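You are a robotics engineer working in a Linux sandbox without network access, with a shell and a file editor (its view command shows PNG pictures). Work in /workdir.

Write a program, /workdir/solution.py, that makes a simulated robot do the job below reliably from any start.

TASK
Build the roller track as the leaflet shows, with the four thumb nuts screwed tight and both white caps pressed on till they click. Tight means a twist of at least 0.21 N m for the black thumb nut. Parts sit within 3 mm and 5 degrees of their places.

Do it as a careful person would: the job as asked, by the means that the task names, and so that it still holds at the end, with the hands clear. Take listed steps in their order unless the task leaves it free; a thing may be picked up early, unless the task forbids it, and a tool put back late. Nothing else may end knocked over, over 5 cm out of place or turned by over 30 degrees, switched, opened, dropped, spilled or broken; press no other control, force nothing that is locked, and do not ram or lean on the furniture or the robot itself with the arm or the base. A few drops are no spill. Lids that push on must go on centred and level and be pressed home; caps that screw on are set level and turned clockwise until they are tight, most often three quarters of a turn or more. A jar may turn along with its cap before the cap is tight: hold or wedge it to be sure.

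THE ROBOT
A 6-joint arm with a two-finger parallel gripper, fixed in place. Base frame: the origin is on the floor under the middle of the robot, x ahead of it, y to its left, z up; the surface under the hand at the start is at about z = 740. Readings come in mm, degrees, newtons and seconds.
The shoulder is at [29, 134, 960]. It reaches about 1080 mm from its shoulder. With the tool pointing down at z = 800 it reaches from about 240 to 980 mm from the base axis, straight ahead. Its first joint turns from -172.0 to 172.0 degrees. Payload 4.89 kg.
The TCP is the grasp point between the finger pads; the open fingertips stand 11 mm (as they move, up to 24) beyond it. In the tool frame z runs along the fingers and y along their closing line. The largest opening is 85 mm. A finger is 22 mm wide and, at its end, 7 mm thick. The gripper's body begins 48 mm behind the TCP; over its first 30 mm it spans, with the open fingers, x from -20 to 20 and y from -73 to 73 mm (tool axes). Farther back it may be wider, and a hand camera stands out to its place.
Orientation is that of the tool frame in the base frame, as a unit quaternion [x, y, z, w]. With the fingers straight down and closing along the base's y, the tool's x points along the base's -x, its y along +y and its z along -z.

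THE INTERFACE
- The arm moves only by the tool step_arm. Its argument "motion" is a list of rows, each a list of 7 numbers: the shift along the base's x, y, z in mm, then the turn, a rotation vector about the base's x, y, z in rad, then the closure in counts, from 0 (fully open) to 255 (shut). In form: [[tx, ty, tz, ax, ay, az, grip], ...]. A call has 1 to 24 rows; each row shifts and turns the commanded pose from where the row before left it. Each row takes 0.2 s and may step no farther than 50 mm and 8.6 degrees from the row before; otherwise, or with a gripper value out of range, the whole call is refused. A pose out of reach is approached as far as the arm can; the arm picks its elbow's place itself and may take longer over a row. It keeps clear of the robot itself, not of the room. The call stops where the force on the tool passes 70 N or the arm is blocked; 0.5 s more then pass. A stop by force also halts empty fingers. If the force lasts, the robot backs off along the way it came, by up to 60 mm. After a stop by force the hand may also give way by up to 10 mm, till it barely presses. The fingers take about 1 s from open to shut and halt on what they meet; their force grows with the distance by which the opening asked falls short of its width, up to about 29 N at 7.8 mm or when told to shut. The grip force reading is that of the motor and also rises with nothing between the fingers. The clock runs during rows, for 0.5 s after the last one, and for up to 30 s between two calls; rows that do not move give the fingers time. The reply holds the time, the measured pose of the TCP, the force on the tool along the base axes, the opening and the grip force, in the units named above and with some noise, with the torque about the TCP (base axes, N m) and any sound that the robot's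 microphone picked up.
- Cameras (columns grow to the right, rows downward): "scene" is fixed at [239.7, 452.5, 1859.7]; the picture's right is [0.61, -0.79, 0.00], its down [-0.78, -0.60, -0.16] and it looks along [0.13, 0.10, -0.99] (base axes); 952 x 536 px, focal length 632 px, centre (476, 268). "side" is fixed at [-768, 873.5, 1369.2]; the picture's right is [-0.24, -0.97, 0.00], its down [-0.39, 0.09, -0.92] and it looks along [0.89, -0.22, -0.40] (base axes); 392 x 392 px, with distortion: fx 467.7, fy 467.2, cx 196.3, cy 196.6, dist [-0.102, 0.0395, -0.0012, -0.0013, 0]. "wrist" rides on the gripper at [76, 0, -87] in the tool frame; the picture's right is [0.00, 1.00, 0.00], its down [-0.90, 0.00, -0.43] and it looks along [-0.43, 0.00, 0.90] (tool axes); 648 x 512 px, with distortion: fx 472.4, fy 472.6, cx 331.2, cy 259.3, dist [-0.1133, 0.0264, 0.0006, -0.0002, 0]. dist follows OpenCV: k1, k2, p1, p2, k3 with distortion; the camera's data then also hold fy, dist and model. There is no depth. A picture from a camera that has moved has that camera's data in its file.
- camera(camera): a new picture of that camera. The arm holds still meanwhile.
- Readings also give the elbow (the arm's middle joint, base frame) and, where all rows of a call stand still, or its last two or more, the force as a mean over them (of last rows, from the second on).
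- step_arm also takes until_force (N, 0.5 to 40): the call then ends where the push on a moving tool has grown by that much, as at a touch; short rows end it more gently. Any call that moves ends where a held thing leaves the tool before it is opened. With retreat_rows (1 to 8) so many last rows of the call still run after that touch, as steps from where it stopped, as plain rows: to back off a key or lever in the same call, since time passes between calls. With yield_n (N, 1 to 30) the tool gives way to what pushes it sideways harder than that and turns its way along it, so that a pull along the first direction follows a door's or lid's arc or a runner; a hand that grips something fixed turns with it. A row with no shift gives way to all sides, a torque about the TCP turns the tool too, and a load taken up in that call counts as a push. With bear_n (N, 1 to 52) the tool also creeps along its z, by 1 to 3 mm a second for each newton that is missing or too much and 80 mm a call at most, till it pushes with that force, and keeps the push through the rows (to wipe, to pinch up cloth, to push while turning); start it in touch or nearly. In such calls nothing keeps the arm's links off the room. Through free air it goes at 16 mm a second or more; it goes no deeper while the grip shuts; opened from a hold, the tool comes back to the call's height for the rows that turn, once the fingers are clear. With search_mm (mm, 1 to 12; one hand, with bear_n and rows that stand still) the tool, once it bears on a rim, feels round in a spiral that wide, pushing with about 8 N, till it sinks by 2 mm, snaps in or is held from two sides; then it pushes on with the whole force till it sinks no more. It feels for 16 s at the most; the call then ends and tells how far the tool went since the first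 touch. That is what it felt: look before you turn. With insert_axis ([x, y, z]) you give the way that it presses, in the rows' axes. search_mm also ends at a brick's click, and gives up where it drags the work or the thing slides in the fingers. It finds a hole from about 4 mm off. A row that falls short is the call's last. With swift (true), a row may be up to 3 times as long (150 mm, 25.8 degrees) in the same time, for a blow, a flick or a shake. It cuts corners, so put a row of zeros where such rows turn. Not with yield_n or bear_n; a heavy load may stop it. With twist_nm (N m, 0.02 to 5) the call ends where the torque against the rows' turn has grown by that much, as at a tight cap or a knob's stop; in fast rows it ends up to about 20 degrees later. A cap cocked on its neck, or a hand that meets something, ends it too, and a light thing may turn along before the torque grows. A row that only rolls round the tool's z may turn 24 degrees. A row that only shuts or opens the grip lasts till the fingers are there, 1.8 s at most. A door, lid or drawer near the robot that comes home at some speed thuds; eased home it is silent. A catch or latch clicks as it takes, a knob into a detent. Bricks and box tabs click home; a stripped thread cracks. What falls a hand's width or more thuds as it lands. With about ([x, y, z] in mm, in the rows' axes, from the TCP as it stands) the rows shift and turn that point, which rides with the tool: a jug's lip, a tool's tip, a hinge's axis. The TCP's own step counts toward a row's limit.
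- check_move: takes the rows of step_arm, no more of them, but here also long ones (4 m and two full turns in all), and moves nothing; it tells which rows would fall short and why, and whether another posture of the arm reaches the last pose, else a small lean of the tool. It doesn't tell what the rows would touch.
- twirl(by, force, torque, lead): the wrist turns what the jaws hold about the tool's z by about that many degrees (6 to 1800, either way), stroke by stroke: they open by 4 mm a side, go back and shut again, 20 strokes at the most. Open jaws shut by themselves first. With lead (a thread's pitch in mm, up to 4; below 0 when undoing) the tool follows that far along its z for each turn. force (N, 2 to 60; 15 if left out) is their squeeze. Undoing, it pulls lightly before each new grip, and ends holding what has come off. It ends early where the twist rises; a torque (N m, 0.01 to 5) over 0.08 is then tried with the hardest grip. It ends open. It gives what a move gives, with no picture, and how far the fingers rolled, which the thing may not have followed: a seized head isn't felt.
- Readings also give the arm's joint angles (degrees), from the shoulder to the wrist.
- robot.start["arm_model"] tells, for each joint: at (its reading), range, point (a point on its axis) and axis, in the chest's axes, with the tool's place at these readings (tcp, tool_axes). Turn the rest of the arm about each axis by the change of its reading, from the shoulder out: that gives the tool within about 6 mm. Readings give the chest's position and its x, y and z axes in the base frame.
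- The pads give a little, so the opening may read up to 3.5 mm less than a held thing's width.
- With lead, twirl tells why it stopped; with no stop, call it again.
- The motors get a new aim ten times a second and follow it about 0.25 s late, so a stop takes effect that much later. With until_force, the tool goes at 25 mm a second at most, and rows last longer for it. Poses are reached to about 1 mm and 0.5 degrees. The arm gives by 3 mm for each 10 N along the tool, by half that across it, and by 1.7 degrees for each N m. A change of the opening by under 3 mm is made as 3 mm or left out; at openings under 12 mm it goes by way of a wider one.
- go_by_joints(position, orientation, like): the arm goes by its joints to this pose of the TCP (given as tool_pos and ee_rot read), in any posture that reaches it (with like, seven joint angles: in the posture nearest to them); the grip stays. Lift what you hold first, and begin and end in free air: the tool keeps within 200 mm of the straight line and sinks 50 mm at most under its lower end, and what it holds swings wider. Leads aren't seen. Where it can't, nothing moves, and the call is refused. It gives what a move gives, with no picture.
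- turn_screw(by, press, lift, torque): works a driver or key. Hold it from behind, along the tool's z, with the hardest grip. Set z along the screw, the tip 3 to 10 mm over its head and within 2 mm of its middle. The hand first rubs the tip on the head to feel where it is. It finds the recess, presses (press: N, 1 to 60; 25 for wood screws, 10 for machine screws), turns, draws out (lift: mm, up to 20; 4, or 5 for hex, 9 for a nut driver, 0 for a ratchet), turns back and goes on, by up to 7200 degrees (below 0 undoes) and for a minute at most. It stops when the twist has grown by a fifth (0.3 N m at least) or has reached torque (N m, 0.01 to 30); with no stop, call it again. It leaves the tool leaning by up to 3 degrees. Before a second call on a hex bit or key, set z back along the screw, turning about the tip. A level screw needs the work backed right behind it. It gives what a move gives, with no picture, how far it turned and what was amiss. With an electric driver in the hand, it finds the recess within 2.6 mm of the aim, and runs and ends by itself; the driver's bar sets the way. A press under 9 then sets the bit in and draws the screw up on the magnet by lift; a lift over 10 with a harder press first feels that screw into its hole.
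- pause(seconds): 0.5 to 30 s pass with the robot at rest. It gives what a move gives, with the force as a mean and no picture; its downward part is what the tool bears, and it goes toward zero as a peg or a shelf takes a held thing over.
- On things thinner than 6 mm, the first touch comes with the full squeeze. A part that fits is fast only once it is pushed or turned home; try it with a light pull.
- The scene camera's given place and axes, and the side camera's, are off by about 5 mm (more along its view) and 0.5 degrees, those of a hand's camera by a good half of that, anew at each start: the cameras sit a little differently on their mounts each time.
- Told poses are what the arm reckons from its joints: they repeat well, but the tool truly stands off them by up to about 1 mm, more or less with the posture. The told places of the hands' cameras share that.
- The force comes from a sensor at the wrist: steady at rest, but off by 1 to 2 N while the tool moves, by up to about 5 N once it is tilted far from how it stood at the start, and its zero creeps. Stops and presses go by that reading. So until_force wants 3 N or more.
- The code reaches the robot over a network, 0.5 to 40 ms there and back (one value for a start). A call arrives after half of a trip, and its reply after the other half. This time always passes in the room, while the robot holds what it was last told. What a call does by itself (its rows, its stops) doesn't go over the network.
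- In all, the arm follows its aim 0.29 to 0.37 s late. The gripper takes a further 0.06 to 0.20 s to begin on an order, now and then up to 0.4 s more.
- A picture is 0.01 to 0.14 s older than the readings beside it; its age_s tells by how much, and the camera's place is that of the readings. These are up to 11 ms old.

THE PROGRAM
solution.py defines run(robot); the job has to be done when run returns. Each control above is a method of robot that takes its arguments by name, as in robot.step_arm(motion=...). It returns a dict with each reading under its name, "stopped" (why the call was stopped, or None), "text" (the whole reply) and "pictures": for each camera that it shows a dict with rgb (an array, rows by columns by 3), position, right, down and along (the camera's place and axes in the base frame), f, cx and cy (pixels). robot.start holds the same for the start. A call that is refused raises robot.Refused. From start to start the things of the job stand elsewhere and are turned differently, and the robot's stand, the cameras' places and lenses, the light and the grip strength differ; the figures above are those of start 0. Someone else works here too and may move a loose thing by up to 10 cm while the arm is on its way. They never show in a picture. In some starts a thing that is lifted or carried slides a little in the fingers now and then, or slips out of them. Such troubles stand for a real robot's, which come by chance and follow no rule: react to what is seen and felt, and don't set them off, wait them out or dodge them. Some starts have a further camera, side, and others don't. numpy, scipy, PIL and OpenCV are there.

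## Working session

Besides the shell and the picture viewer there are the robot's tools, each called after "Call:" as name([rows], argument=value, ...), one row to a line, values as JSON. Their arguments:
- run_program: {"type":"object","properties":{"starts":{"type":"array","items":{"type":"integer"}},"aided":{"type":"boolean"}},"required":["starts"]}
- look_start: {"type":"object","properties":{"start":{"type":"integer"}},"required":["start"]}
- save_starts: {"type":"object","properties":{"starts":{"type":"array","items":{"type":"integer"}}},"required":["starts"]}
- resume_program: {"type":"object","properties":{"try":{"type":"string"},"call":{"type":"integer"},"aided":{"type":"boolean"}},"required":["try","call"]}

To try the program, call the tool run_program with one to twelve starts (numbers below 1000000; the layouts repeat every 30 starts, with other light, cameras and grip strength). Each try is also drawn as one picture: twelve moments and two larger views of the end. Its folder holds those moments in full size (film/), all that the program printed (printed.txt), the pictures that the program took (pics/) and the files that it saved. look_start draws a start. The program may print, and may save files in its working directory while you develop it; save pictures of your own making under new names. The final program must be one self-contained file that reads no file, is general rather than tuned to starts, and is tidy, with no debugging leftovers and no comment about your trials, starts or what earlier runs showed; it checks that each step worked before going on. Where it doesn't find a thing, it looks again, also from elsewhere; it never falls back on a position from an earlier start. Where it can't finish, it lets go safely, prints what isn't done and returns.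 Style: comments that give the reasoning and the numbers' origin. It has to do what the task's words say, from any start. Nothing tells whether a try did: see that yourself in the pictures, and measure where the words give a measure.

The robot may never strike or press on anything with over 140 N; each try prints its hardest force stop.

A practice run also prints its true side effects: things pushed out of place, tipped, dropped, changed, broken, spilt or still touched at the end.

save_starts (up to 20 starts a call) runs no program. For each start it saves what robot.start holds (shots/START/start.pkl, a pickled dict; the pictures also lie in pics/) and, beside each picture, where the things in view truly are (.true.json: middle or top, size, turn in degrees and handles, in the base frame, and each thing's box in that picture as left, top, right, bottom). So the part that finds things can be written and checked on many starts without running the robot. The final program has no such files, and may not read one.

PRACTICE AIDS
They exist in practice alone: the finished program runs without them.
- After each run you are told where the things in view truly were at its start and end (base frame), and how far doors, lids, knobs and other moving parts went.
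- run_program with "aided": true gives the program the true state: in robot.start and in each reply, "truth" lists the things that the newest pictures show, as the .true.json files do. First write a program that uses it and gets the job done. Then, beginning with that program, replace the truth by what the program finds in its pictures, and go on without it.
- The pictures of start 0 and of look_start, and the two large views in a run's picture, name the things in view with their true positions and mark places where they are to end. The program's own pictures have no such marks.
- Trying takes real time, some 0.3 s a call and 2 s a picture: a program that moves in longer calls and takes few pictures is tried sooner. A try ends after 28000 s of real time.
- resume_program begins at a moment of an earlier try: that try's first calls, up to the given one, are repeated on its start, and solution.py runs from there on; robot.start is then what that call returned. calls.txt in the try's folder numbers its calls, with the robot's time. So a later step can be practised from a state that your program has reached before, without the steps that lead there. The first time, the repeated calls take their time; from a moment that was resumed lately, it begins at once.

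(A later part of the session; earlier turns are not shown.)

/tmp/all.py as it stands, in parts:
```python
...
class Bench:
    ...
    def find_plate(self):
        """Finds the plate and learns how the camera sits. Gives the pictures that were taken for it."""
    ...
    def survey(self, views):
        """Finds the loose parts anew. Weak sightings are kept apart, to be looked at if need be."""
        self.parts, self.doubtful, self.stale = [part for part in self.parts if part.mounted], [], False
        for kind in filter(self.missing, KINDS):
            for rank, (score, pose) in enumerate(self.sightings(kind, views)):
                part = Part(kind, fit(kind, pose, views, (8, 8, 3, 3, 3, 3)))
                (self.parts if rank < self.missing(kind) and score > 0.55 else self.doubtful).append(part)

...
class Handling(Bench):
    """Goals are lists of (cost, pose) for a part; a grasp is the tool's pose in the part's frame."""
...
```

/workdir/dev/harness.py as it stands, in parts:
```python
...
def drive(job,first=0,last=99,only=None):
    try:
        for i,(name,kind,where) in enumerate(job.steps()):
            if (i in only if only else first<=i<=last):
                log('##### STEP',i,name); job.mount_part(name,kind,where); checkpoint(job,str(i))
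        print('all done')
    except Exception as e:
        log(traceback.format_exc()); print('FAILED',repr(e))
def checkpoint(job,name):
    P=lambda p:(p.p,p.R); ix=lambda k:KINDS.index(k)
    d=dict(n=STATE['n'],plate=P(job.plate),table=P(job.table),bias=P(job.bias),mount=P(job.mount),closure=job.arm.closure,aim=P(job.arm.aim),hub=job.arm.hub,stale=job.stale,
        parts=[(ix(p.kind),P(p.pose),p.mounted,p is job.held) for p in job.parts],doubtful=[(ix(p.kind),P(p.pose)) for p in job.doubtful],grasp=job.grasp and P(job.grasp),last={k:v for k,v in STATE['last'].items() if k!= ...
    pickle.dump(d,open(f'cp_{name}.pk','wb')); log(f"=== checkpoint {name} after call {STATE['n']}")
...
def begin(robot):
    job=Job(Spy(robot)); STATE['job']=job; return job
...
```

Call:
run_program(starts=[90,91,92,93,94,96,99,100,102,106,114,117])

```text
start 90: the program ran to its end; ended at 1778 s after 779 calls; force stops 0; side effects: none; picture: runs/027_start90/film.png
truly, at the start (base frame, mm): notched rail middle [306.0, 688.0, 764.0], turned -135.0 degrees; guide bar middle [191.0, 731.0, 760.0], turned -136.0 degrees; notched rail middle [267.0, 727.0, 764.0], turned 45.0 degrees; guide bar middle [207.0, 868.0, 760.0], turned -147.0 degrees; track roller middle [581.0, 220.0, 766.0], turned 45.0 degrees; track roller middle [619.0, 259.0, 766.0], turned 45.0 degrees; track roller middle [658.0, 298.0, 766.0], turned 45.0 degrees; track roller middle [697.0, 337.0, 766.0], turned 45.0 degrees; track roller middle [736.0, 375.0, 766.0], turned 45.0 degrees; track roller middle [775.0, 414.0, 766.0], turned 45.0 degrees; end stop middle [438.0, 448.0, 775.0], turned -147.0 degrees; black thumb nut middle [290.0, 441.0, 755.0], turned -51.0 degrees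; black thumb nut middle [330.0, 515.0, 760.0], turned -28.0 degrees; black thumb nut middle [244.0, 521.0, 760.0], turned -172.0 degrees; black thumb nut middle [374.0, 436.0, 760.0], turned -45.0 degrees; pin cap middle [491.0, 286.0, 760.0], turned 89.0 degrees
truly, at the end (base frame, mm): notched rail middle [561.0, 631.0, 778.0], turned -45.0 degrees; guide bar middle [561.0, 631.0, 798.0], turned 135.0 degrees; notched rail middle [440.0, 511.0, 778.0], turned 135.0 degrees; guide bar middle [440.0, 512.0, 798.0], turned 135.0 degrees; track roller middle [422.0, 652.0, 782.0], turned 135.0 degrees; track roller middle [454.0, 619.0, 782.0], turned 135.0 degrees; track roller middle [485.0, 588.0, 782.0], turned 135.0 degrees; track roller middle [517.0, 556.0, 782.0], turned 135.0 degrees; track roller middle [549.0, 524.0, 782.0], turned 135.0 degrees; track roller middle [580.0, 492.0, 782.0], turned 135.0 degrees; end stop middle [600.0, 473.0, 789.0], turned 135.0 degrees; black thumb nut middle [462.0, 730.0, 814.0], turned 123.0 degrees; black thumb nut middle [660.0, 532.0, 814.0], turned 88.0 degrees; black thumb nut middle [539.0, 412.0, 814.0], turned -66.0 degrees; black thumb nut middle [342.0, 610.0, 814.0], turned 95.0 degrees; pin cap middle [580.0, 452.0, 821.0], turned 107.0 degrees
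The roller track is built.

start 91: the program ran to its end; ended at 5178 s after 2520 calls; force stops 0; side effects: none; picture: runs/027_start91/film.png
truly, at the start (base frame, mm): notched rail middle [448.0, 759.0, 764.0], turned -135.0 degrees; guide bar middle [373.0, 840.0, 760.0], turned 45.0 degrees; notched rail middle [443.0, 836.0, 764.0], turned -139.0 degrees; guide bar middle [254.0, 906.0, 756.0], turned -117.0 degrees; track roller middle [722.0, 291.0, 766.0], turned 45.0 degrees; track roller middle [761.0, 330.0, 766.0], turned 45.0 degrees; track roller middle [800.0, 368.0, 766.0], turned 45.0 degrees; track roller middle [839.0, 407.0, 766.0], turned 45.0 degrees; track roller middle [878.0, 446.0, 766.0], turned 45.0 degrees; track roller middle [916.0, 485.0, 766.0], turned 45.0 degrees; end stop middle [617.0, 462.0, 775.0], turned 45.0 degrees; black thumb nut middle [354.0, 599.0, 753.0], turned -76.0 degrees; black thumb nut middle [463.0, 623.0, 760.0], turned 96.0 degrees; black thumb nut middle [459.0, 528.0, 760.0], turned 13.0 degrees; black thumb nut middle [531.0, 487.0, 760.0], turned 120.0 degrees; pin cap middle [619.0, 389.0, 760.0], turned 32.0 degrees
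truly, at the end (base frame, mm): notched rail middle [703.0, 702.0, 778.0], turned -45.0 degrees; guide bar middle [373.0, 841.0, 760.0], turned 45.0 degrees; notched rail middle [427.0, 781.0, 761.0], turned -135.0 degrees; guide bar middle [253.0, 907.0, 756.0], turned -117.0 degrees; track roller middle [722.0, 291.0, 766.0], turned 45.0 degrees; track roller middle [761.0, 330.0, 766.0], turned 45.0 degrees; track roller middle [800.0, 368.0, 766.0], turned 45.0 degrees; track roller middle [839.0, 407.0, 766.0], turned 45.0 degrees; track roller middle [878.0, 446.0, 766.0], turned 45.0 degrees; track roller middle [916.0, 485.0, 766.0], turned 45.0 degrees; end stop middle [617.0, 462.0, 775.0], turned 45.0 degrees; black thumb nut middle [353.0, 599.0, 753.0], turned -78.0 degrees; black thumb nut middle [463.0, 623.0, 760.0], turned 96.0 degrees; black thumb nut middle [459.0, 528.0, 760.0], turned 13.0 degrees; black thumb nut middle [531.0, 487.0, 760.0], turned 120.0 degrees; pin cap middle [619.0, 389.0, 760.0], turned 32.0 degrees
near rail: there is no rail that can be taken
near rail: there is no rail that can be taken
near rail: there is no rail that can be taken
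near rail: there is no rail that can be taken
near rail: there is no rail that can be taken
near rail: there is no rail that can be taken
near rail: there is no rail that can be taken
near rail: there is no rail that can be taken
near rail: there is no rail that can be taken
near rail: there is no rail that can be taken
near rail: there is no rail that can be taken
near rail: there is no rail that can be taken
Stopped, as the near rail could not be fitted. Not done: near rail, roller 1, roller 2, roller 3, roller 4, roller 5, roller 6, far guide bar, near guide bar, thumb nut 1, thumb nut 2, thumb nut 3, thumb nut 4, end stop, far cap, near cap.

start 92: the program ran to its end; ended at 1690 s after 750 calls; force stops 0; side effects: none; picture: runs/027_start92/film.png
truly, at the start (base frame, mm): notched rail middle [412.0, 653.0, 764.0], turned -135.0 degrees; guide bar middle [338.0, 734.0, 760.0], turned 45.0 degrees; notched rail middle [373.0, 692.0, 764.0], turned 45.0 degrees; guide bar middle [276.0, 741.0, 760.0], turned 44.0 degrees; track roller middle [687.0, 185.0, 766.0], turned 45.0 degrees; track roller middle [726.0, 223.0, 766.0], turned 45.0 degrees; track roller middle [764.0, 262.0, 766.0], turned 45.0 degrees; track roller middle [803.0, 301.0, 766.0], turned 45.0 degrees; track roller middle [842.0, 340.0, 766.0], turned 45.0 degrees; track roller middle [881.0, 379.0, 766.0], turned 45.0 degrees; end stop middle [582.0, 356.0, 775.0], turned 45.0 degrees; black thumb nut middle [470.0, 385.0, 760.0], turned 142.0 degrees; black thumb nut middle [413.0, 505.0, 760.0], turned 40.0 degrees; black thumb nut middle [355.0, 529.0, 760.0], turned -125.0 degrees; black thumb nut middle [504.0, 334.0, 760.0], turned 161.0 degrees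; pin cap middle [452.0, 435.0, 760.0], turned -104.0 degrees
truly, at the end (base frame, mm): notched rail middle [667.0, 596.0, 778.0], turned -45.0 degrees; guide bar middle [546.0, 476.0, 798.0], turned -45.0 degrees; notched rail middle [547.0, 476.0, 778.0], turned 135.0 degrees; guide bar middle [667.0, 597.0, 798.0], turned -45.0 degrees; track roller middle [528.0, 616.0, 782.0], turned 135.0 degrees; track roller middle [560.0, 584.0, 782.0], turned 135.0 degrees; track roller middle [591.0, 552.0, 782.0], turned 135.0 degrees; track roller middle [624.0, 521.0, 782.0], turned 135.0 degrees; track roller middle [655.0, 489.0, 782.0], turned 135.0 degrees; track roller middle [687.0, 457.0, 782.0], turned 135.0 degrees; end stop middle [707.0, 437.0, 789.0], turned 135.0 degrees; black thumb nut middle [646.0, 377.0, 814.0], turned -94.0 degrees; black thumb nut middle [568.0, 695.0, 814.0], turned 167.0 degrees; black thumb nut middle [766.0, 497.0, 814.0], turned -19.0 degrees; black thumb nut middle [448.0, 575.0, 814.0], turned -54.0 degrees; pin cap middle [686.0, 417.0, 821.0], turned -104.0 degrees
The roller track is built.

start 93: the program ran to its end; ended at 2020 s after 919 calls; force stops 0; side effects: none; picture: runs/027_start93/film.png
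truly, at the start (base frame, mm): notched rail middle [377.0, 688.0, 764.0], turned -135.0 degrees; guide bar middle [235.0, 895.0, 749.0], turned -143.0 degrees; notched rail middle [338.0, 727.0, 764.0], turned 45.0 degrees; guide bar middle [244.0, 774.0, 760.0], turned 41.0 degrees; track roller middle [651.0, 220.0, 766.0], turned 45.0 degrees; track roller middle [690.0, 259.0, 766.0], turned 45.0 degrees; track roller middle [729.0, 298.0, 766.0], turned 45.0 degrees; track roller middle [768.0, 337.0, 766.0], turned 45.0 degrees; track roller middle [807.0, 375.0, 766.0], turned 45.0 degrees; track roller middle [846.0, 414.0, 766.0], turned 45.0 degrees; end stop middle [585.0, 325.0, 775.0], turned 119.0 degrees; black thumb nut middle [361.0, 467.0, 760.0], turned -169.0 degrees; black thumb nut middle [326.0, 549.0, 760.0], turned -24.0 degrees; black thumb nut middle [499.0, 307.0, 755.0], turned 135.0 degrees; black thumb nut middle [426.0, 452.0, 760.0], turned 32.0 degrees; pin cap middle [435.0, 397.0, 760.0], turned 93.0 degrees
truly, at the end (base frame, mm): notched rail middle [632.0, 632.0, 778.0], turned -45.0 degrees; guide bar middle [512.0, 511.0, 798.0], turned 135.0 degrees; notched rail middle [512.0, 510.0, 778.0], turned 135.0 degrees; guide bar middle [633.0, 631.0, 798.0], turned -45.0 degrees; track roller middle [493.0, 651.0, 782.0], turned 135.0 degrees; track roller middle [526.0, 620.0, 782.0], turned 135.0 degrees; track roller middle [557.0, 587.0, 782.0], turned 135.0 degrees; track roller middle [589.0, 556.0, 782.0], turned 135.0 degrees; track roller middle [620.0, 524.0, 782.0], turned 135.0 degrees; track roller middle [652.0, 491.0, 782.0], turned 135.0 degrees; end stop middle [671.0, 473.0, 789.0], turned 135.0 degrees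; black thumb nut middle [731.0, 532.0, 814.0], turned -49.0 degrees; black thumb nut middle [611.0, 412.0, 814.0], turned 72.0 degrees; black thumb nut middle [533.0, 730.0, 814.0], turned -106.0 degrees; black thumb nut middle [413.0, 610.0, 814.0], turned 155.0 degrees; pin cap middle [691.0, 492.0, 821.0], turned 93.0 degrees
roller 2: the part has slipped out of the fingers
roller 2: the part has slipped out of the fingers
roller 6: the part has slipped out of the fingers
thumb nut 1: the fingers did not get round the thumb nut
The roller track is built.

start 94: the program ran to its end; ended at 1773 s after 793 calls; force stops 0; side effects: none; picture: runs/027_start94/film.png
truly, at the start (base frame, mm): notched rail middle [342.0, 653.0, 764.0], turned -135.0 degrees; guide bar middle [160.0, 800.0, 755.0], turned -127.0 degrees; notched rail middle [286.0, 704.0, 764.0], turned -144.0 degrees; guide bar middle [235.0, 757.0, 760.0], turned -132.0 degrees; track roller middle [616.0, 185.0, 766.0], turned 45.0 degrees; track roller middle [655.0, 223.0, 766.0], turned 45.0 degrees; track roller middle [694.0, 262.0, 766.0], turned 45.0 degrees; track roller middle [733.0, 301.0, 766.0], turned 45.0 degrees; track roller middle [771.0, 340.0, 766.0], turned 45.0 degrees; track roller middle [810.0, 379.0, 766.0], turned 45.0 degrees; end stop middle [540.0, 284.0, 775.0], turned -45.0 degrees; black thumb nut middle [378.0, 438.0, 760.0], turned -126.0 degrees; black thumb nut middle [389.0, 369.0, 760.0], turned -174.0 degrees; black thumb nut middle [262.0, 508.0, 760.0], turned 133.0 degrees; black thumb nut middle [419.0, 467.0, 760.0], turned 32.0 degrees; pin cap middle [631.0, 377.0, 760.0], turned 57.0 degrees
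truly, at the end (base frame, mm): notched rail middle [596.0, 597.0, 778.0], turned -45.0 degrees; guide bar middle [476.0, 475.0, 798.0], turned 135.0 degrees; notched rail middle [475.0, 476.0, 778.0], turned 135.0 degrees; guide bar middle [595.0, 597.0, 798.0], turned 135.0 degrees; track roller middle [456.0, 616.0, 782.0], turned 135.0 degrees; track roller middle [488.0, 584.0, 782.0], turned 135.0 degrees; track roller middle [520.0, 553.0, 782.0], turned 135.0 degrees; track roller middle [552.0, 521.0, 782.0], turned 135.0 degrees; track roller middle [583.0, 488.0, 782.0], turned 135.0 degrees; track roller middle [615.0, 458.0, 782.0], turned 135.0 degrees; end stop middle [636.0, 437.0, 789.0], turned -45.0 degrees; black thumb nut middle [574.0, 377.0, 814.0], turned -14.0 degrees; black thumb nut middle [376.0, 575.0, 814.0], turned -22.0 degrees; black thumb nut middle [695.0, 497.0, 814.0], turned -127.0 degrees; black thumb nut middle [497.0, 695.0, 814.0], turned 105.0 degrees; pin cap middle [615.0, 417.0, 821.0], turned 132.0 degrees
far rail: the rail is no longer where it was
The roller track is built.

start 96: the program ran to its end; ended at 1926 s after 855 calls; force stops 0; side effects: none; picture: runs/027_start96/film.png
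truly, at the start (base frame, mm): notched rail middle [412.0, 794.0, 764.0], turned -135.0 degrees; guide bar middle [332.0, 861.0, 760.0], turned -140.0 degrees; notched rail middle [373.0, 833.0, 764.0], turned 45.0 degrees; guide bar middle [278.0, 983.0, 748.0], turned 45.0 degrees; track roller middle [687.0, 326.0, 766.0], turned 45.0 degrees; track roller middle [726.0, 365.0, 766.0], turned 45.0 degrees; track roller middle [764.0, 404.0, 766.0], turned 45.0 degrees; track roller middle [803.0, 443.0, 766.0], turned 45.0 degrees; track roller middle [842.0, 482.0, 766.0], turned 45.0 degrees; track roller middle [881.0, 520.0, 766.0], turned 45.0 degrees; end stop middle [582.0, 497.0, 775.0], turned 45.0 degrees; black thumb nut middle [433.0, 585.0, 760.0], turned -114.0 degrees; black thumb nut middle [487.0, 483.0, 760.0], turned -151.0 degrees; black thumb nut middle [556.0, 451.0, 760.0], turned -37.0 degrees; black thumb nut middle [349.0, 653.0, 760.0], turned 166.0 degrees; pin cap middle [433.0, 663.0, 760.0], turned 158.0 degrees
truly, at the end (base frame, mm): notched rail middle [667.0, 737.0, 778.0], turned -45.0 degrees; guide bar middle [667.0, 738.0, 798.0], turned 135.0 degrees; notched rail middle [547.0, 617.0, 778.0], turned 135.0 degrees; guide bar middle [547.0, 617.0, 798.0], turned -45.0 degrees; track roller middle [528.0, 757.0, 782.0], turned 135.0 degrees; track roller middle [560.0, 725.0, 782.0], turned 135.0 degrees; track roller middle [592.0, 694.0, 782.0], turned 135.0 degrees; track roller middle [623.0, 662.0, 782.0], turned 135.0 degrees; track roller middle [655.0, 630.0, 782.0], turned 135.0 degrees; track roller middle [685.0, 597.0, 782.0], turned 135.0 degrees; end stop middle [706.0, 579.0, 789.0], turned 135.0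 degrees; black thumb nut middle [766.0, 639.0, 814.0], turned -85.0 degrees; black thumb nut middle [448.0, 717.0, 814.0], turned 0.0 degrees; black thumb nut middle [645.0, 519.0, 814.0], turned 93.0 degrees; black thumb nut middle [568.0, 837.0, 814.0], turned -172.0 degrees; pin cap middle [686.0, 559.0, 821.0], turned 139.0 degrees
The roller track is built.

start 99: the program ran to its end; ended at 2100 s after 951 calls; force stops 0; side effects: none; picture: runs/027_start99/film.png
truly, at the start (base frame, mm): notched rail middle [483.0, 723.0, 764.0], turned -135.0 degrees; guide bar middle [342.0, 874.0, 760.0], turned -135.0 degrees; notched rail middle [444.0, 762.0, 764.0], turned 45.0 degrees; guide bar middle [442.0, 852.0, 760.0], turned 39.0 degrees; track roller middle [757.0, 255.0, 766.0], turned 45.0 degrees; track roller middle [796.0, 294.0, 766.0], turned 45.0 degrees; track roller middle [835.0, 333.0, 766.0], turned 45.0 degrees; track roller middle [874.0, 372.0, 766.0], turned 45.0 degrees; track roller middle [913.0, 411.0, 766.0], turned 45.0 degrees; track roller middle [952.0, 450.0, 766.0], turned 45.0 degrees; end stop middle [653.0, 426.0, 775.0], turned 45.0 degrees; black thumb nut middle [482.0, 587.0, 760.0], turned 87.0 degrees; black thumb nut middle [494.0, 453.0, 755.0], turned 137.0 degrees; black thumb nut middle [518.0, 434.0, 753.0], turned 138.0 degrees; black thumb nut middle [565.0, 513.0, 760.0], turned -1.0 degrees; pin cap middle [586.0, 436.0, 760.0], turned 50.0 degrees
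truly, at the end (base frame, mm): notched rail middle [737.0, 668.0, 778.0], turned -45.0 degrees; guide bar middle [737.0, 666.0, 798.0], turned 135.0 degrees; notched rail middle [617.0, 546.0, 778.0], turned 135.0 degrees; guide bar middle [617.0, 547.0, 798.0], turned -45.0 degrees; track roller middle [598.0, 687.0, 782.0], turned 135.0 degrees; track roller middle [630.0, 655.0, 782.0], turned 135.0 degrees; track roller middle [661.0, 623.0, 782.0], turned 135.0 degrees; track roller middle [693.0, 591.0, 782.0], turned 135.0 degrees; track roller middle [725.0, 560.0, 782.0], turned 135.0 degrees; track roller middle [757.0, 528.0, 782.0], turned 135.0 degrees; end stop middle [776.0, 508.0, 789.0], turned 135.0 degrees; black thumb nut middle [716.0, 447.0, 814.0], turned -166.0 degrees; black thumb nut middle [638.0, 766.0, 814.0], turned 161.0 degrees; black thumb nut middle [836.0, 568.0, 814.0], turned -134.0 degrees; black thumb nut middle [518.0, 645.0, 814.0], turned 145.0 degrees; pin cap middle [756.0, 488.0, 821.0], turned 52.0 degrees
The roller track is built.

start 100: the program ran to its end; ended at 1898 s after 861 calls; force stops 0; side effects: none; picture: runs/027_start100/film.png
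truly, at the start (base frame, mm): notched rail middle [235.0, 688.0, 764.0], turned -135.0 degrees; guide bar middle [161.0, 769.0, 760.0], turned 45.0 degrees; notched rail middle [197.0, 727.0, 764.0], turned 45.0 degrees; guide bar middle [122.0, 808.0, 760.0], turned 45.0 degrees; track roller middle [510.0, 220.0, 766.0], turned 45.0 degrees; track roller middle [549.0, 259.0, 766.0], turned 45.0 degrees; track roller middle [588.0, 298.0, 766.0], turned 45.0 degrees; track roller middle [627.0, 337.0, 766.0], turned 45.0 degrees; track roller middle [665.0, 375.0, 766.0], turned 45.0 degrees; track roller middle [704.0, 414.0, 766.0], turned 45.0 degrees; end stop middle [286.0, 455.0, 775.0], turned 46.0 degrees; black thumb nut middle [225.0, 578.0, 760.0], turned -45.0 degrees; black thumb nut middle [159.0, 504.0, 755.0], turned 134.0 degrees; black thumb nut middle [253.0, 542.0, 760.0], turned 41.0 degrees; black thumb nut middle [256.0, 412.0, 750.0], turned 149.0 degrees; pin cap middle [381.0, 330.0, 760.0], turned 30.0 degrees
truly, at the end (base frame, mm): notched rail middle [490.0, 632.0, 778.0], turned -45.0 degrees; guide bar middle [489.0, 632.0, 798.0], turned 135.0 degrees; notched rail middle [370.0, 512.0, 778.0], turned 135.0 degrees; guide bar middle [370.0, 512.0, 798.0], turned 135.0 degrees; track roller middle [351.0, 652.0, 782.0], turned 135.0 degrees; track roller middle [382.0, 619.0, 782.0], turned 135.0 degrees; track roller middle [414.0, 589.0, 782.0], turned 135.0 degrees; track roller middle [446.0, 556.0, 782.0], turned 135.0 degrees; track roller middle [478.0, 525.0, 782.0], turned 135.0 degrees; track roller middle [510.0, 493.0, 782.0], turned 135.0 degrees; end stop middle [529.0, 472.0, 789.0], turned -45.0 degrees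; black thumb nut middle [469.0, 412.0, 814.0], turned 53.0 degrees; black thumb nut middle [391.0, 730.0, 814.0], turned 34.0 degrees; black thumb nut middle [271.0, 610.0, 814.0], turned 147.0 degrees; black thumb nut middle [589.0, 532.0, 814.0], turned -111.0 degrees; pin cap middle [549.0, 492.0, 821.0], turned 26.0 degrees
near guide bar: the part has slipped out of the fingers
The roller track is built.

start 102: the program ran to its end; ended at 1914 s after 883 calls; force stops 0; side effects: none; picture: runs/027_start102/film.png
truly, at the start (base frame, mm): notched rail middle [342.0, 723.0, 764.0], turned -135.0 degrees; guide bar middle [267.0, 805.0, 760.0], turned 45.0 degrees; notched rail middle [303.0, 762.0, 764.0], turned 45.0 degrees; guide bar middle [223.0, 912.0, 759.0], turned 16.0 degrees; track roller middle [616.0, 255.0, 766.0], turned 45.0 degrees; track roller middle [655.0, 294.0, 766.0], turned 45.0 degrees; track roller middle [694.0, 333.0, 766.0], turned 45.0 degrees; track roller middle [733.0, 372.0, 766.0], turned 45.0 degrees; track roller middle [771.0, 411.0, 766.0], turned 45.0 degrees; track roller middle [810.0, 450.0, 766.0], turned 45.0 degrees; end stop middle [511.0, 426.0, 775.0], turned 45.0 degrees; black thumb nut middle [273.0, 570.0, 760.0], turned 107.0 degrees; black thumb nut middle [295.0, 515.0, 751.0], turned 142.0 degrees; black thumb nut middle [369.0, 501.0, 760.0], turned 95.0 degrees; black thumb nut middle [450.0, 501.0, 760.0], turned -81.0 degrees; pin cap middle [382.0, 560.0, 760.0], turned 57.0 degrees
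truly, at the end (base frame, mm): notched rail middle [597.0, 668.0, 778.0], turned -45.0 degrees; guide bar middle [598.0, 667.0, 798.0], turned -45.0 degrees; notched rail middle [476.0, 547.0, 778.0], turned 135.0 degrees; guide bar middle [476.0, 548.0, 798.0], turned -45.0 degrees; track roller middle [458.0, 688.0, 782.0], turned 135.0 degrees; track roller middle [490.0, 656.0, 782.0], turned 135.0 degrees; track roller middle [522.0, 625.0, 782.0], turned 135.0 degrees; track roller middle [553.0, 593.0, 782.0], turned 135.0 degrees; track roller middle [585.0, 561.0, 782.0], turned 135.0 degrees; track roller middle [617.0, 529.0, 782.0], turned 135.0 degrees; end stop middle [636.0, 509.0, 789.0], turned 135.0 degrees; black thumb nut middle [575.0, 448.0, 814.0], turned -157.0 degrees; black thumb nut middle [497.0, 766.0, 814.0], turned -73.0 degrees; black thumb nut middle [377.0, 646.0, 814.0], turned -128.0 degrees; black thumb nut middle [696.0, 569.0, 814.0], turned 32.0 degrees; pin cap middle [616.0, 489.0, 821.0], turned 37.0 degrees
roller 3: the part has slipped out of the fingers
far guide bar: the guide bar is no longer where it was
thumb nut 4: the part has slipped out of the fingers
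The roller track is built.

start 106: the program ran to its end; ended at 1748 s after 807 calls; force stops 0; side effects: none; picture: runs/027_start106/film.png
truly, at the start (base frame, mm): notched rail middle [271.0, 723.0, 764.0], turned -135.0 degrees; guide bar middle [73.0, 871.0, 749.0], turned -129.0 degrees; notched rail middle [232.0, 762.0, 764.0], turned 45.0 degrees; guide bar middle [145.0, 786.0, 760.0], turned -117.0 degrees; track roller middle [545.0, 255.0, 766.0], turned 45.0 degrees; track roller middle [584.0, 294.0, 766.0], turned 45.0 degrees; track roller middle [623.0, 333.0, 766.0], turned 45.0 degrees; track roller middle [662.0, 372.0, 766.0], turned 45.0 degrees; track roller middle [701.0, 411.0, 766.0], turned 45.0 degrees; track roller middle [740.0, 450.0, 766.0], turned 45.0 degrees; end stop middle [441.0, 426.0, 775.0], turned 45.0 degrees; black thumb nut middle [276.0, 583.0, 760.0], turned -136.0 degrees; black thumb nut middle [255.0, 524.0, 760.0], turned 80.0 degrees; black thumb nut middle [373.0, 486.0, 760.0], turned -124.0 degrees; black thumb nut middle [203.0, 555.0, 760.0], turned 109.0 degrees; pin cap middle [518.0, 402.0, 760.0], turned -126.0 degrees
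truly, at the end (base frame, mm): notched rail middle [526.0, 667.0, 778.0], turned -45.0 degrees; guide bar middle [406.0, 547.0, 798.0], turned -45.0 degrees; notched rail middle [406.0, 547.0, 778.0], turned 135.0 degrees; guide bar middle [525.0, 667.0, 798.0], turned -45.0 degrees; track roller middle [387.0, 686.0, 782.0], turned 135.0 degrees; track roller middle [419.0, 655.0, 782.0], turned 135.0 degrees; track roller middle [450.0, 623.0, 782.0], turned 135.0 degrees; track roller middle [482.0, 591.0, 782.0], turned 135.0 degrees; track roller middle [514.0, 559.0, 782.0], turned 135.0 degrees; track roller middle [546.0, 528.0, 782.0], turned 135.0 degrees; end stop middle [565.0, 508.0, 789.0], turned 135.0 degrees; black thumb nut middle [426.0, 766.0, 814.0], turned -11.0 degrees; black thumb nut middle [306.0, 646.0, 814.0], turned -160.0 degrees; black thumb nut middle [624.0, 568.0, 814.0], turned -6.0 degrees; black thumb nut middle [504.0, 448.0, 814.0], turned -154.0 degrees; pin cap middle [544.0, 488.0, 821.0], turned 178.0 degrees
far cap: the fingers did not get round the cap
The roller track is built.

start 114: the program ran to its end; ended at 1819 s after 836 calls; force stops 0; side effects: none; picture: runs/027_start114/film.png
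truly, at the start (base frame, mm): notched rail middle [412.0, 723.0, 764.0], turned -135.0 degrees; guide bar middle [400.0, 852.0, 760.0], turned 43.0 degrees; notched rail middle [373.0, 762.0, 764.0], turned 45.0 degrees; guide bar middle [305.0, 942.0, 757.0], turned -118.0 degrees; track roller middle [687.0, 255.0, 766.0], turned 45.0 degrees; track roller middle [726.0, 294.0, 766.0], turned 45.0 degrees; track roller middle [764.0, 333.0, 766.0], turned 45.0 degrees; track roller middle [803.0, 372.0, 766.0], turned 45.0 degrees; track roller middle [842.0, 411.0, 766.0], turned 45.0 degrees; track roller middle [881.0, 450.0, 766.0], turned 45.0 degrees; end stop middle [582.0, 426.0, 775.0], turned 45.0 degrees; black thumb nut middle [508.0, 508.0, 760.0], turned -43.0 degrees; black thumb nut middle [374.0, 568.0, 760.0], turned -159.0 degrees; black thumb nut middle [457.0, 425.0, 753.0], turned 127.0 degrees; black thumb nut middle [515.0, 438.0, 760.0], turned -45.0 degrees; pin cap middle [607.0, 339.0, 760.0], turned -154.0 degrees
truly, at the end (base frame, mm): notched rail middle [666.0, 667.0, 778.0], turned -45.0 degrees; guide bar middle [666.0, 667.0, 798.0], turned -45.0 degrees; notched rail middle [547.0, 547.0, 778.0], turned 135.0 degrees; guide bar middle [546.0, 547.0, 798.0], turned 135.0 degrees; track roller middle [528.0, 687.0, 782.0], turned 135.0 degrees; track roller middle [559.0, 655.0, 782.0], turned 135.0 degrees; track roller middle [591.0, 623.0, 782.0], turned 135.0 degrees; track roller middle [622.0, 591.0, 782.0], turned 135.0 degrees; track roller middle [655.0, 560.0, 782.0], turned 135.0 degrees; track roller middle [687.0, 528.0, 782.0], turned 135.0 degrees; end stop middle [706.0, 508.0, 789.0], turned 135.0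 degrees; black thumb nut middle [766.0, 568.0, 814.0], turned 89.0 degrees; black thumb nut middle [646.0, 447.0, 814.0], turned -51.0 degrees; black thumb nut middle [567.0, 766.0, 814.0], turned 179.0 degrees; black thumb nut middle [447.0, 645.0, 814.0], turned 98.0 degrees; pin cap middle [686.0, 488.0, 821.0], turned -145.0 degrees
near guide bar: the part has slipped out of the fingers
The roller track is built.

start 117: the program ran to its end; ended at 1868 s after 858 calls; force stops 0; side effects: none; picture: runs/027_start117/film.png
truly, at the start (base frame, mm): notched rail middle [252.0, 631.0, 764.0], turned 45.0 degrees; guide bar middle [197.0, 734.0, 760.0], turned 45.0 degrees; notched rail middle [232.0, 692.0, 764.0], turned 45.0 degrees; guide bar middle [158.0, 773.0, 760.0], turned 45.0 degrees; track roller middle [545.0, 185.0, 766.0], turned 45.0 degrees; track roller middle [584.0, 223.0, 766.0], turned 45.0 degrees; track roller middle [623.0, 262.0, 766.0], turned 45.0 degrees; track roller middle [662.0, 301.0, 766.0], turned 45.0 degrees; track roller middle [701.0, 340.0, 766.0], turned 45.0 degrees; track roller middle [740.0, 379.0, 766.0], turned 45.0 degrees; end stop middle [436.0, 363.0, 775.0], turned 42.0 degrees; black thumb nut middle [313.0, 351.0, 750.0], turned 53.0 degrees; black thumb nut middle [211.0, 503.0, 760.0], turned 92.0 degrees; black thumb nut middle [285.0, 418.0, 760.0], turned -52.0 degrees; black thumb nut middle [358.0, 429.0, 760.0], turned 20.0 degrees; pin cap middle [470.0, 275.0, 760.0], turned 58.0 degrees
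truly, at the end (base frame, mm): notched rail middle [527.0, 597.0, 778.0], turned -45.0 degrees; guide bar middle [527.0, 596.0, 798.0], turned -45.0 degrees; notched rail middle [407.0, 476.0, 778.0], turned 135.0 degrees; guide bar middle [405.0, 477.0, 798.0], turned -45.0 degrees; track roller middle [388.0, 616.0, 782.0], turned 135.0 degrees; track roller middle [420.0, 585.0, 782.0], turned 135.0 degrees; track roller middle [451.0, 553.0, 782.0], turned 135.0 degrees; track roller middle [483.0, 521.0, 782.0], turned 135.0 degrees; track roller middle [515.0, 489.0, 782.0], turned 135.0 degrees; track roller middle [547.0, 458.0, 782.0], turned 135.0 degrees; end stop middle [566.0, 437.0, 789.0], turned 135.0 degrees; black thumb nut middle [427.0, 695.0, 814.0], turned -164.0 degrees; black thumb nut middle [505.0, 377.0, 814.0], turned -95.0 degrees; black thumb nut middle [307.0, 575.0, 814.0], turned 84.0 degrees; black thumb nut middle [625.0, 497.0, 814.0], turned 135.0 degrees; pin cap middle [584.0, 457.0, 821.0], turned 74.0 degrees
thumb nut 2: the part has slipped out of the fingers
The roller track is built.
```

View /workdir/runs/027_start91/film.png

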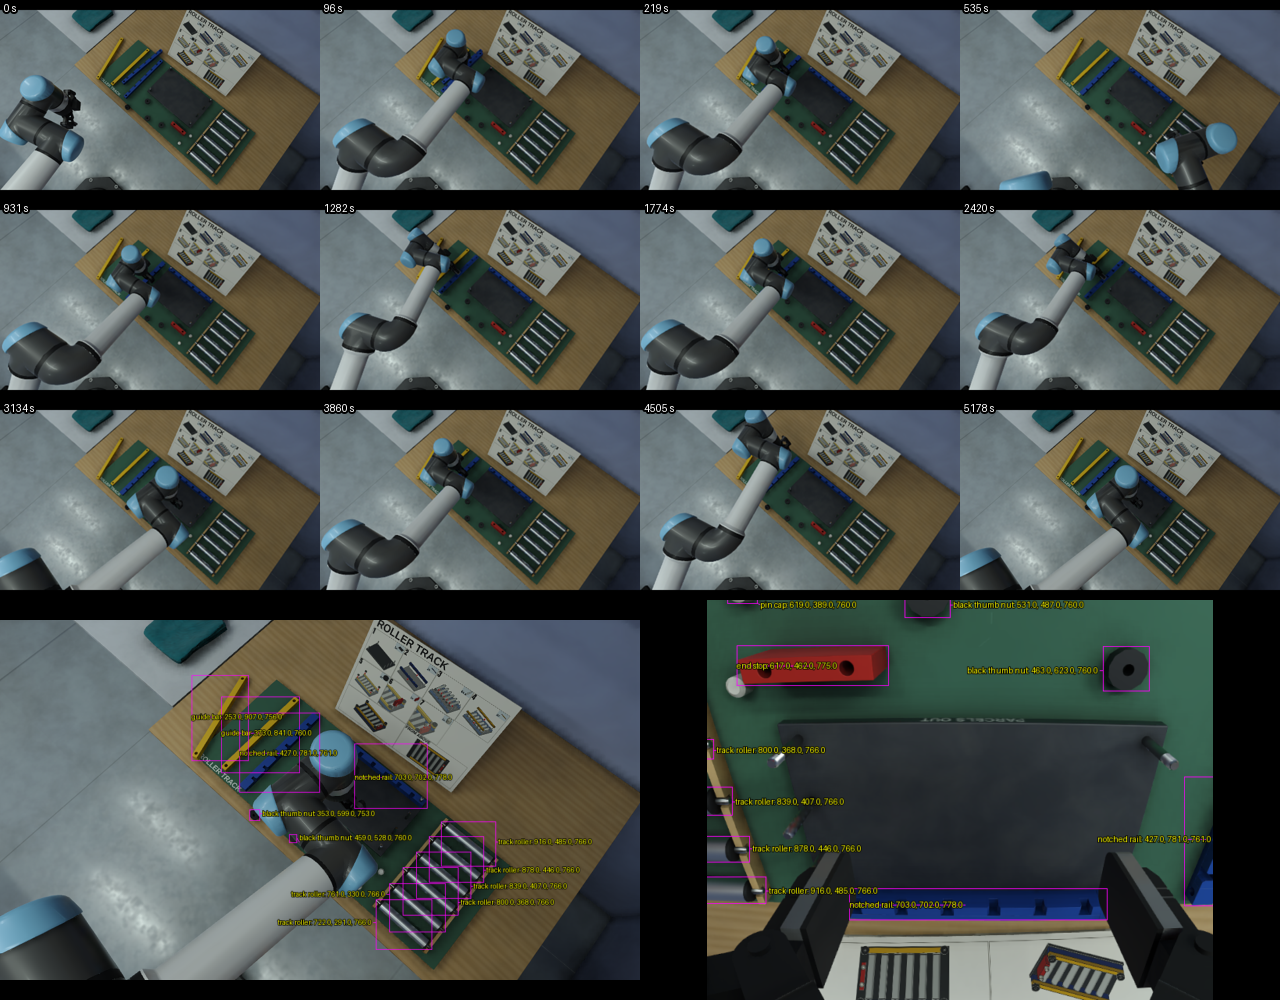

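```bash
cd /workdir; sed -n 40,175p runs/027_start91/calls.txt | cut -c1-200; ls runs/027_start91/pics | head -50 | tr '\n' ' '
```

```text
40 85.6 s step_arm
41 87.7 s step_arm
42 89.0 s step_arm
43 90.3 s step_arm
44 91.8 s step_arm
45 96.0 s step_arm
46 100.5 s step_arm
47 100.5 s camera
48 101.8 s step_arm
49 102.9 s step_arm
50 104.0 s step_arm
51 106.7 s step_arm
52 108.2 s step_arm
53 109.9 s step_arm
54 111.0 s step_arm
55 112.9 s step_arm
56 116.8 s step_arm
57 116.8 s camera
58 122.3 s step_arm
59 123.6 s step_arm
60 123.6 s camera
61 129.1 s step_arm
62 134.6 s step_arm
63 134.7 s camera
64 142.9 s step_arm
65 144.1 s step_arm
66 144.1 s camera
67 147.6 s step_arm
68 147.7 s camera
69 149.8 s step_arm
70 149.8 s camera
71 155.3 s step_arm
72 156.2 s step_arm
73 156.2 s camera
74 165.6 s step_arm
75 165.6 s camera
76 167.6 s step_arm
77 169.7 s step_arm
78 171.0 s step_arm
79 172.2 s step_arm
80 173.7 s step_arm
81 177.9 s step_arm
82 180.8 s step_arm
83 180.9 s camera
84 182.8 s step_arm
85 182.8 s camera
86 184.6 s step_arm
87 185.9 s step_arm
88 187.1 s step_arm
89 188.4 s step_arm
90 190.9 s step_arm
91 192.0 s step_arm
92 193.7 s step_arm
93 195.0 s step_arm
94 197.1 s step_arm
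95 201.0 s step_arm
96 201.0 s camera
97 203.1 s step_arm
98 203.2 s camera
99 208.7 s step_arm
100 209.6 s step_arm
101 209.6 s camera
102 218.7 s step_arm
103 218.7 s camera
104 220.6 s step_arm
105 222.7 s step_arm
106 224.2 s step_arm
107 225.5 s step_arm
108 227.2 s step_arm
109 231.4 s step_arm
110 234.3 s step_arm
111 234.3 s camera
112 236.1 s step_arm
113 237.4 s step_arm
114 238.7 s step_arm
115 240.0 s step_arm
116 242.7 s step_arm
117 244.6 s step_arm
118 245.5 s step_arm
119 246.8 s step_arm
120 248.7 s step_arm
121 253.6 s step_arm
122 253.6 s camera
123 255.7 s step_arm
124 255.7 s camera
125 261.2 s step_arm
126 262.1 s step_arm
127 262.1 s camera
128 271.7 s step_arm
129 271.7 s camera
130 273.4 s step_arm
131 275.7 s step_arm
132 277.0 s step_arm
133 278.3 s step_arm
134 279.8 s step_arm
135 284.0 s step_arm
136 286.9 s step_arm
137 286.9 s camera
138 288.7 s step_arm
139 290.0 s step_arm
140 291.3 s step_arm
141 292.8 s step_arm
142 295.3 s step_arm
143 296.4 s step_arm
144 298.1 s step_arm
145 299.4 s step_arm
146 301.3 s step_arm
147 306.2 s step_arm
148 306.2 s camera
149 308.3 s step_arm
150 308.3 s camera
151 313.9 s step_arm
152 314.8 s step_arm
153 314.8 s camera
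154 323.3 s step_arm
155 323.4 s camera
156 325.3 s step_arm
157 327.4 s step_arm
158 328.9 s step_arm
159 330.0 s step_arm
160 331.7 s step_arm
161 335.9 s step_arm
162 338.8 s step_arm
163 338.8 s camera
164 340.6 s step_arm
165 341.9 s step_arm
166 343.3 s step_arm
167 344.6 s step_arm
168 347.1 s step_arm
169 348.2 s step_arm
170 349.1 s step_arm
171 350.4 s step_arm
172 352.3 s step_arm
173 357.2 s step_arm
174 357.2 s camera
175 359.4 s step_arm
000_scene.json 000_scene.png 000_side.json 000_side.png 000_wrist.json 000_wrist.png 003_wrist.json 003_wrist.png 005_wrist.json 005_wrist.png 007_wrist.json 007_wrist.png 010_wrist.json 010_wrist.png 012_wrist.json 012_wrist.png 014_wrist.json 014_wrist.png 017_wrist.json 017_wrist.png 019_wrist.json 019_wrist.png 022_wrist.json 022_wrist.png 024_wrist.json 024_wrist.png 027_wrist.json 027_wrist.png 037_wrist.json 037_wrist.png 040_wrist.json 040_wrist.png 042_wrist.json 042_wrist.png 046_wrist.json 046_wrist.png 049_wrist.json 049_wrist.png 059_wrist.json 059_wrist.png 072_wrist.json 072_wrist.png 076_wrist.json 076_wrist.png 080_wrist.json 080_wrist.png 084_wrist.json 084_wrist.png 086_wrist.json 086_wrist.png 
```

```bash
cd /workdir && cp solution.py /tmp/final_027.py && cat > solution.py <<'E'
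import sys; sys.path.insert(0,'/workdir/dev')
from harness import *
import harness
def run(robot):
    job=begin(robot)
    job.survey(job.find_plate()); checkpoint(job,'survey')
    f=Handling.recover
    def stop(self): raise RuntimeError('stop')
    Handling.recover=stop
    drive(job,0,1)
E
```

```text
(no output)
```

Call:
run_program(starts=[91], aided=true)

```text
start 91: the program ran to its end; ended at 523 s after 248 calls; force stops 0; side effects: none; picture: runs/028_start91/film.png
truly, at the start (base frame, mm): notched rail middle [448.0, 759.0, 764.0], turned -135.0 degrees; guide bar middle [373.0, 840.0, 760.0], turned 45.0 degrees; notched rail middle [443.0, 836.0, 764.0], turned -139.0 degrees; guide bar middle [254.0, 906.0, 756.0], turned -117.0 degrees; track roller middle [722.0, 291.0, 766.0], turned 45.0 degrees; track roller middle [761.0, 330.0, 766.0], turned 45.0 degrees; track roller middle [800.0, 368.0, 766.0], turned 45.0 degrees; track roller middle [839.0, 407.0, 766.0], turned 45.0 degrees; track roller middle [878.0, 446.0, 766.0], turned 45.0 degrees; track roller middle [916.0, 485.0, 766.0], turned 45.0 degrees; end stop middle [617.0, 462.0, 775.0], turned 45.0 degrees; black thumb nut middle [354.0, 599.0, 753.0], turned -76.0 degrees; black thumb nut middle [463.0, 623.0, 760.0], turned 96.0 degrees; black thumb nut middle [459.0, 528.0, 760.0], turned 13.0 degrees; black thumb nut middle [531.0, 487.0, 760.0], turned 120.0 degrees; pin cap middle [619.0, 389.0, 760.0], turned 32.0 degrees
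truly, at the end (base frame, mm): notched rail middle [702.0, 701.0, 778.0], turned -45.0 degrees; guide bar middle [373.0, 840.0, 760.0], turned 45.0 degrees; notched rail middle [458.0, 749.0, 761.0], turned -135.0 degrees; guide bar middle [254.0, 906.0, 756.0], turned -117.0 degrees; track roller middle [722.0, 291.0, 766.0], turned 45.0 degrees; track roller middle [761.0, 330.0, 766.0], turned 45.0 degrees; track roller middle [800.0, 368.0, 766.0], turned 45.0 degrees; track roller middle [839.0, 407.0, 766.0], turned 45.0 degrees; track roller middle [878.0, 446.0, 766.0], turned 45.0 degrees; track roller middle [916.0, 485.0, 766.0], turned 45.0 degrees; end stop middle [617.0, 462.0, 775.0], turned 45.0 degrees; black thumb nut middle [354.0, 599.0, 753.0], turned -76.0 degrees; black thumb nut middle [463.0, 623.0, 760.0], turned 96.0 degrees; black thumb nut middle [459.0, 528.0, 760.0], turned 13.0 degrees; black thumb nut middle [531.0, 487.0, 760.0], turned 120.0 degrees; pin cap middle [619.0, 389.0, 760.0], turned 32.0 degrees
near rail: there is no rail that can be taken
FAILED RuntimeError('stop')
```

```bash
cd /workdir && grep -v "^   #" runs/028_start91/log.txt | sed -n '/STEP 0/,$p' | cut -c1-200 | head -90; ls runs/028_start91/fits | tr '\n' ' '
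```

```text
##### STEP 0 far rail
> inspect rail
  fit[inspect] rail 0.88 [-220.3   -55.65   -1.42] [-0.1  -0.24 90.02] 
    TRUE-est (own axes) [ 0.4 -0.8 -0.8] {'yaw': -135.0, 'tilt': 0, 'foot_top_z': [752.0, 776.0]}
  fit[inspect] rail 0.88 [-220.3   -55.65   -1.42] [-0.1  -0.24 90.02] 
    TRUE-est (own axes) [ 0.4 -0.8 -0.8] {'yaw': -135.0, 'tilt': 0, 'foot_top_z': [752.0, 776.0]}
< inspect [16.9s] True [-220.3   -55.65   -1.42] [-0.1  -0.24 90.02]
> plan rail  15 3 
< plan [0.5s] tool [-220.36  -55.68   16.01] tilt 0 roll 9 pitch 0 grasp [ 0.    0.   17.43] margin 16
> take rail   16
  fit[take] rail 0.94 [-220.56  -55.67   -1.35] [-0.2  -0.56 89.95] d=[-0.02  0.27  0.07] [-0.27 -0.14 -0.07]
    TRUE-est (own axes) [ 0.4 -1.1 -0.9] {'yaw': -135.0, 'tilt': 0, 'foot_top_z': [752.0, 776.0]}
> bring  15
  fit[has_slid] rail 0.82 [-1.24 82.57 75.57] [ -0.52 -14.69 179.11] d=[0.38 0.32 0.04] [-0.03  0.37 -0.03]
    TRUE-est (own axes) [-0.6 -0.2 -0.9] {'yaw': -45.0, 'tilt': 9, 'foot_top_z': [827.0, 855.0]}
> peck 
> let_go rail 10
> settle rail 
> occupant rail 
  fit[occupant] rail 0.97 [-0.1  83.67 12.83] [  0.    -1.41 179.95] 
    TRUE-est (own axes) [-1.3  0.5 -1. ] {'yaw': -45.0, 'tilt': 0, 'foot_top_z': [766.0, 790.0]}
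  fit[occupant] rail 0.97 [-0.1  83.67 12.83] [  0.    -1.41 179.95] 
    TRUE-est (own axes) [-1.3  0.5 -1. ] {'yaw': -45.0, 'tilt': 0, 'foot_top_z': [766.0, 790.0]}
< occupant [14.2s] [-0.1  83.67 12.83] [  0.    -1.41 179.95]
> follow_plate
  fit[glance] base plate 0.95 [-0.36 -0.44  0.  ] [-0.    0.   -0.01] d=[-0.36 -0.44  0.  ] [-0.    0.   -0.01]
< follow_plate [4.0s] [0. 0. 0.] [0. 0. 0.]
=== checkpoint 0 after call 66
##### STEP 1 near rail
> inspect rail
  fit[inspect] rail 0.80 [-279.37  -19.74   -1.42] [131.69 122.57   0.32] 
    TRUE-est (own axes) [15.5  0.8  0.8] {'yaw': -139.0, 'tilt': 0, 'foot_top_z': [752.0, 776.0]}
  fit[inspect] rail 0.80 [-279.37  -19.74   -1.42] [131.69 122.57   0.32] 
    TRUE-est (own axes) [15.5  0.8  0.8] {'yaw': -139.0, 'tilt': 0, 'foot_top_z': [752.0, 776.0]}
< inspect [12.3s] True [-279.37  -19.74   -1.42] [131.69 122.57   0.32]
> restage rail
> topple rail
> plan rail  30 -inf
< plan [0.4s] tool [-279.48  -19.78   29.5 ] tilt 0 roll 16 pitch 0 grasp [ 0.    0.   30.93] margin 16
> take rail   16
  fit[take] rail 0.96 [-279.55  -19.7    -1.88] [  0.31  -0.13 -94.17] d=[-0.03 -0.19 -0.45] [ 0.06  0.03 -0.07]
    TRUE-est (own axes) [-15.5   1.   -0.4] {'yaw': -139.0, 'tilt': 0, 'foot_top_z': [752.0, 776.0]}
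> bring  30
  fit[has_slid] rail 0.94 [-260.12  -55.38   31.59] [-35.6   34.74 -84.59] d=[-0.07 -0.48  0.51] [ 0.04 -0.64 -0.25]
    TRUE-est (own axes) [-15.    1.1  -0.6] {'yaw': -135.0, 'tilt': 44, 'foot_top_z': [781.0, 811.0]}
  fit[has_slid] rail 0.94 [-260.56  -55.17   31.2 ] [-35.18  35.53 -85.05] d=[-0.03 -0.   -0.03] [ 0.    0.04 -0.01]
    TRUE-est (own axes) [-14.8   1.5  -0.5] {'yaw': -136.0, 'tilt': 45, 'foot_top_z': [780.0, 812.0]}
> let_go rail 8
> inspect rail
  fit[inspect] rail 0.88 [-249.81  -39.64   -4.57] [69.35 68.6  69.12] 
    TRUE-est (own axes) [-0.1 -0.7  0.6] {'yaw': -136.0, 'tilt': 90, 'foot_top_z': [752.0, 770.0]}
  fit[inspect] rail 0.88 [-249.81  -39.64   -4.57] [69.35 68.6  69.12] 
    TRUE-est (own axes) [-0.1 -0.7  0.6] {'yaw': -136.0, 'tilt': 90, 'foot_top_z': [752.0, 770.0]}
< inspect [13.2s] True [-249.81  -39.64   -4.57] [69.35 68.6  69.12]
> restage rail
> topple rail
> plan rail  30 -inf
< plan [0.2s] tool [-250.03  -43.84   25.76] tilt 10 roll 12 pitch 10 grasp [-4.16  0.   30.33] margin 16
> take rail   16
  fit[take] rail 0.97 [-249.9   -39.7    -4.61] [-0.08 -0.39 89.37] d=[-0.07  0.09 -0.04] [ 0.04 -0.1  -0.1 ]
    TRUE-est (own axes) [-0.  -0.7 -0.6] {'yaw': -136.0, 'tilt': 90, 'foot_top_z': [752.0, 770.0]}
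> bring  30
  fit[has_slid] rail 0.93 [-215.08  -54.89   30.28] [-35.55 -35.13  84.43] d=[0.01 0.45 0.15] [-0.03  0.28 -0.11]
    TRUE-est (own axes) [-0.4 -0.1 -1.1] {'yaw': -135.0, 'tilt': 45, 'foot_top_z': [781.0, 811.0]}
> let_go rail 8
> inspect rail
  fit[inspect] rail 0.88 [-206.34  -54.28   -4.82] [69.02 69.11 69.67] 
    TRUE-est (own axes) [-0.3 -0.4  0.3] {'yaw': -135.0, 'tilt': 90, 'foot_top_z': [752.0, 770.0]}
  fit[inspect] rail 0.88 [-206.34  -54.28   -4.82] [69.02 69.11 69.67] 
    TRUE-est (own axes) [-0.3 -0.4  0.3] {'yaw': -135.0, 'tilt': 90, 'foot_top_z': [752.0, 770.0]}
< inspect [14.7s] True [-206.34  -54.28   -4.82] [69.02 69.11 69.67]
> restage rail
> topple rail
> plan rail  30 -inf
< plan [0.2s] tool [-206.51  -58.5    25.51] tilt 10 roll 8 pitch 10 grasp [-4.16  0.   30.33] margin 16
> take rail   16
  fit[take] rail 0.96 [-206.49  -54.42   -4.76] [-0.04 -0.3  90.11] d=[-0.14  0.15  0.05] [ 0.13 -0.05 -0.09]
    TRUE-est (own axes) [-0.2 -0.4 -0.5] {'yaw': -135.0, 'tilt': 90, 'foot_top_z': [752.0, 770.0]}
> bring  30
  fit[has_slid] rail 0.92 [-215.99  -54.68   30.82] [-35.33 -34.91  84.73] d=[0.01 0.47 0.44] [-0.03  0.24  0.07]
    TRUE-est (own axes) [ 0.1 -0.5 -0.6] {'yaw': -135.0, 'tilt': 45, 'foot_top_z': [782.0, 812.0]}
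> let_go rail 8
> inspect rail
  fit[inspect] rail 0.87 [-206.09  -55.41   -4.32] [69.22 68.96 69.37] 
    TRUE-est (own axes) [ 0.1 -0.9  0.7] {'yaw': -135.0, 'tilt': 90, 'foot_top_z': [752.0, 770.0]}
  fit[inspect] rail 0.87 [-206.09  -55.41   -4.32] [69.22 68.96 69.37] 
    TRUE-est (own axes) [ 0.1 -0.9  0.7] {'yaw': -135.0, 'tilt': 90, 'foot_top_z': [752.0, 770.0]}
< inspect [15.0s] True [-206.09  -55.41   -4.32] [69.22 68.96 69.37]
> restage rail
> topple rail
0030_glance.jpg 0037_inspect.jpg 0039_take.jpg 0047_has_slid.jpg 0063_occupant.jpg 0066_glance.jpg 0073_inspect.jpg 0075_take.jpg 0083_has_slid.jpg 0085_has_slid.jpg 0101_inspect.jpg 0103_take.jpg 0111_has_slid.jpg 0127_inspect.jpg 0129_take.jpg 0137_has_slid.jpg 0153_inspect.jpg 0155_take.jpg 0163_has_slid.jpg 0179_inspect.jpg 0181_take.jpg 0189_has_slid.jpg 0205_inspect.jpg 0207_take.jpg 0215_has_slid.jpg 0231_inspect.jpg 0233_take.jpg 0241_has_slid.jpg 
```

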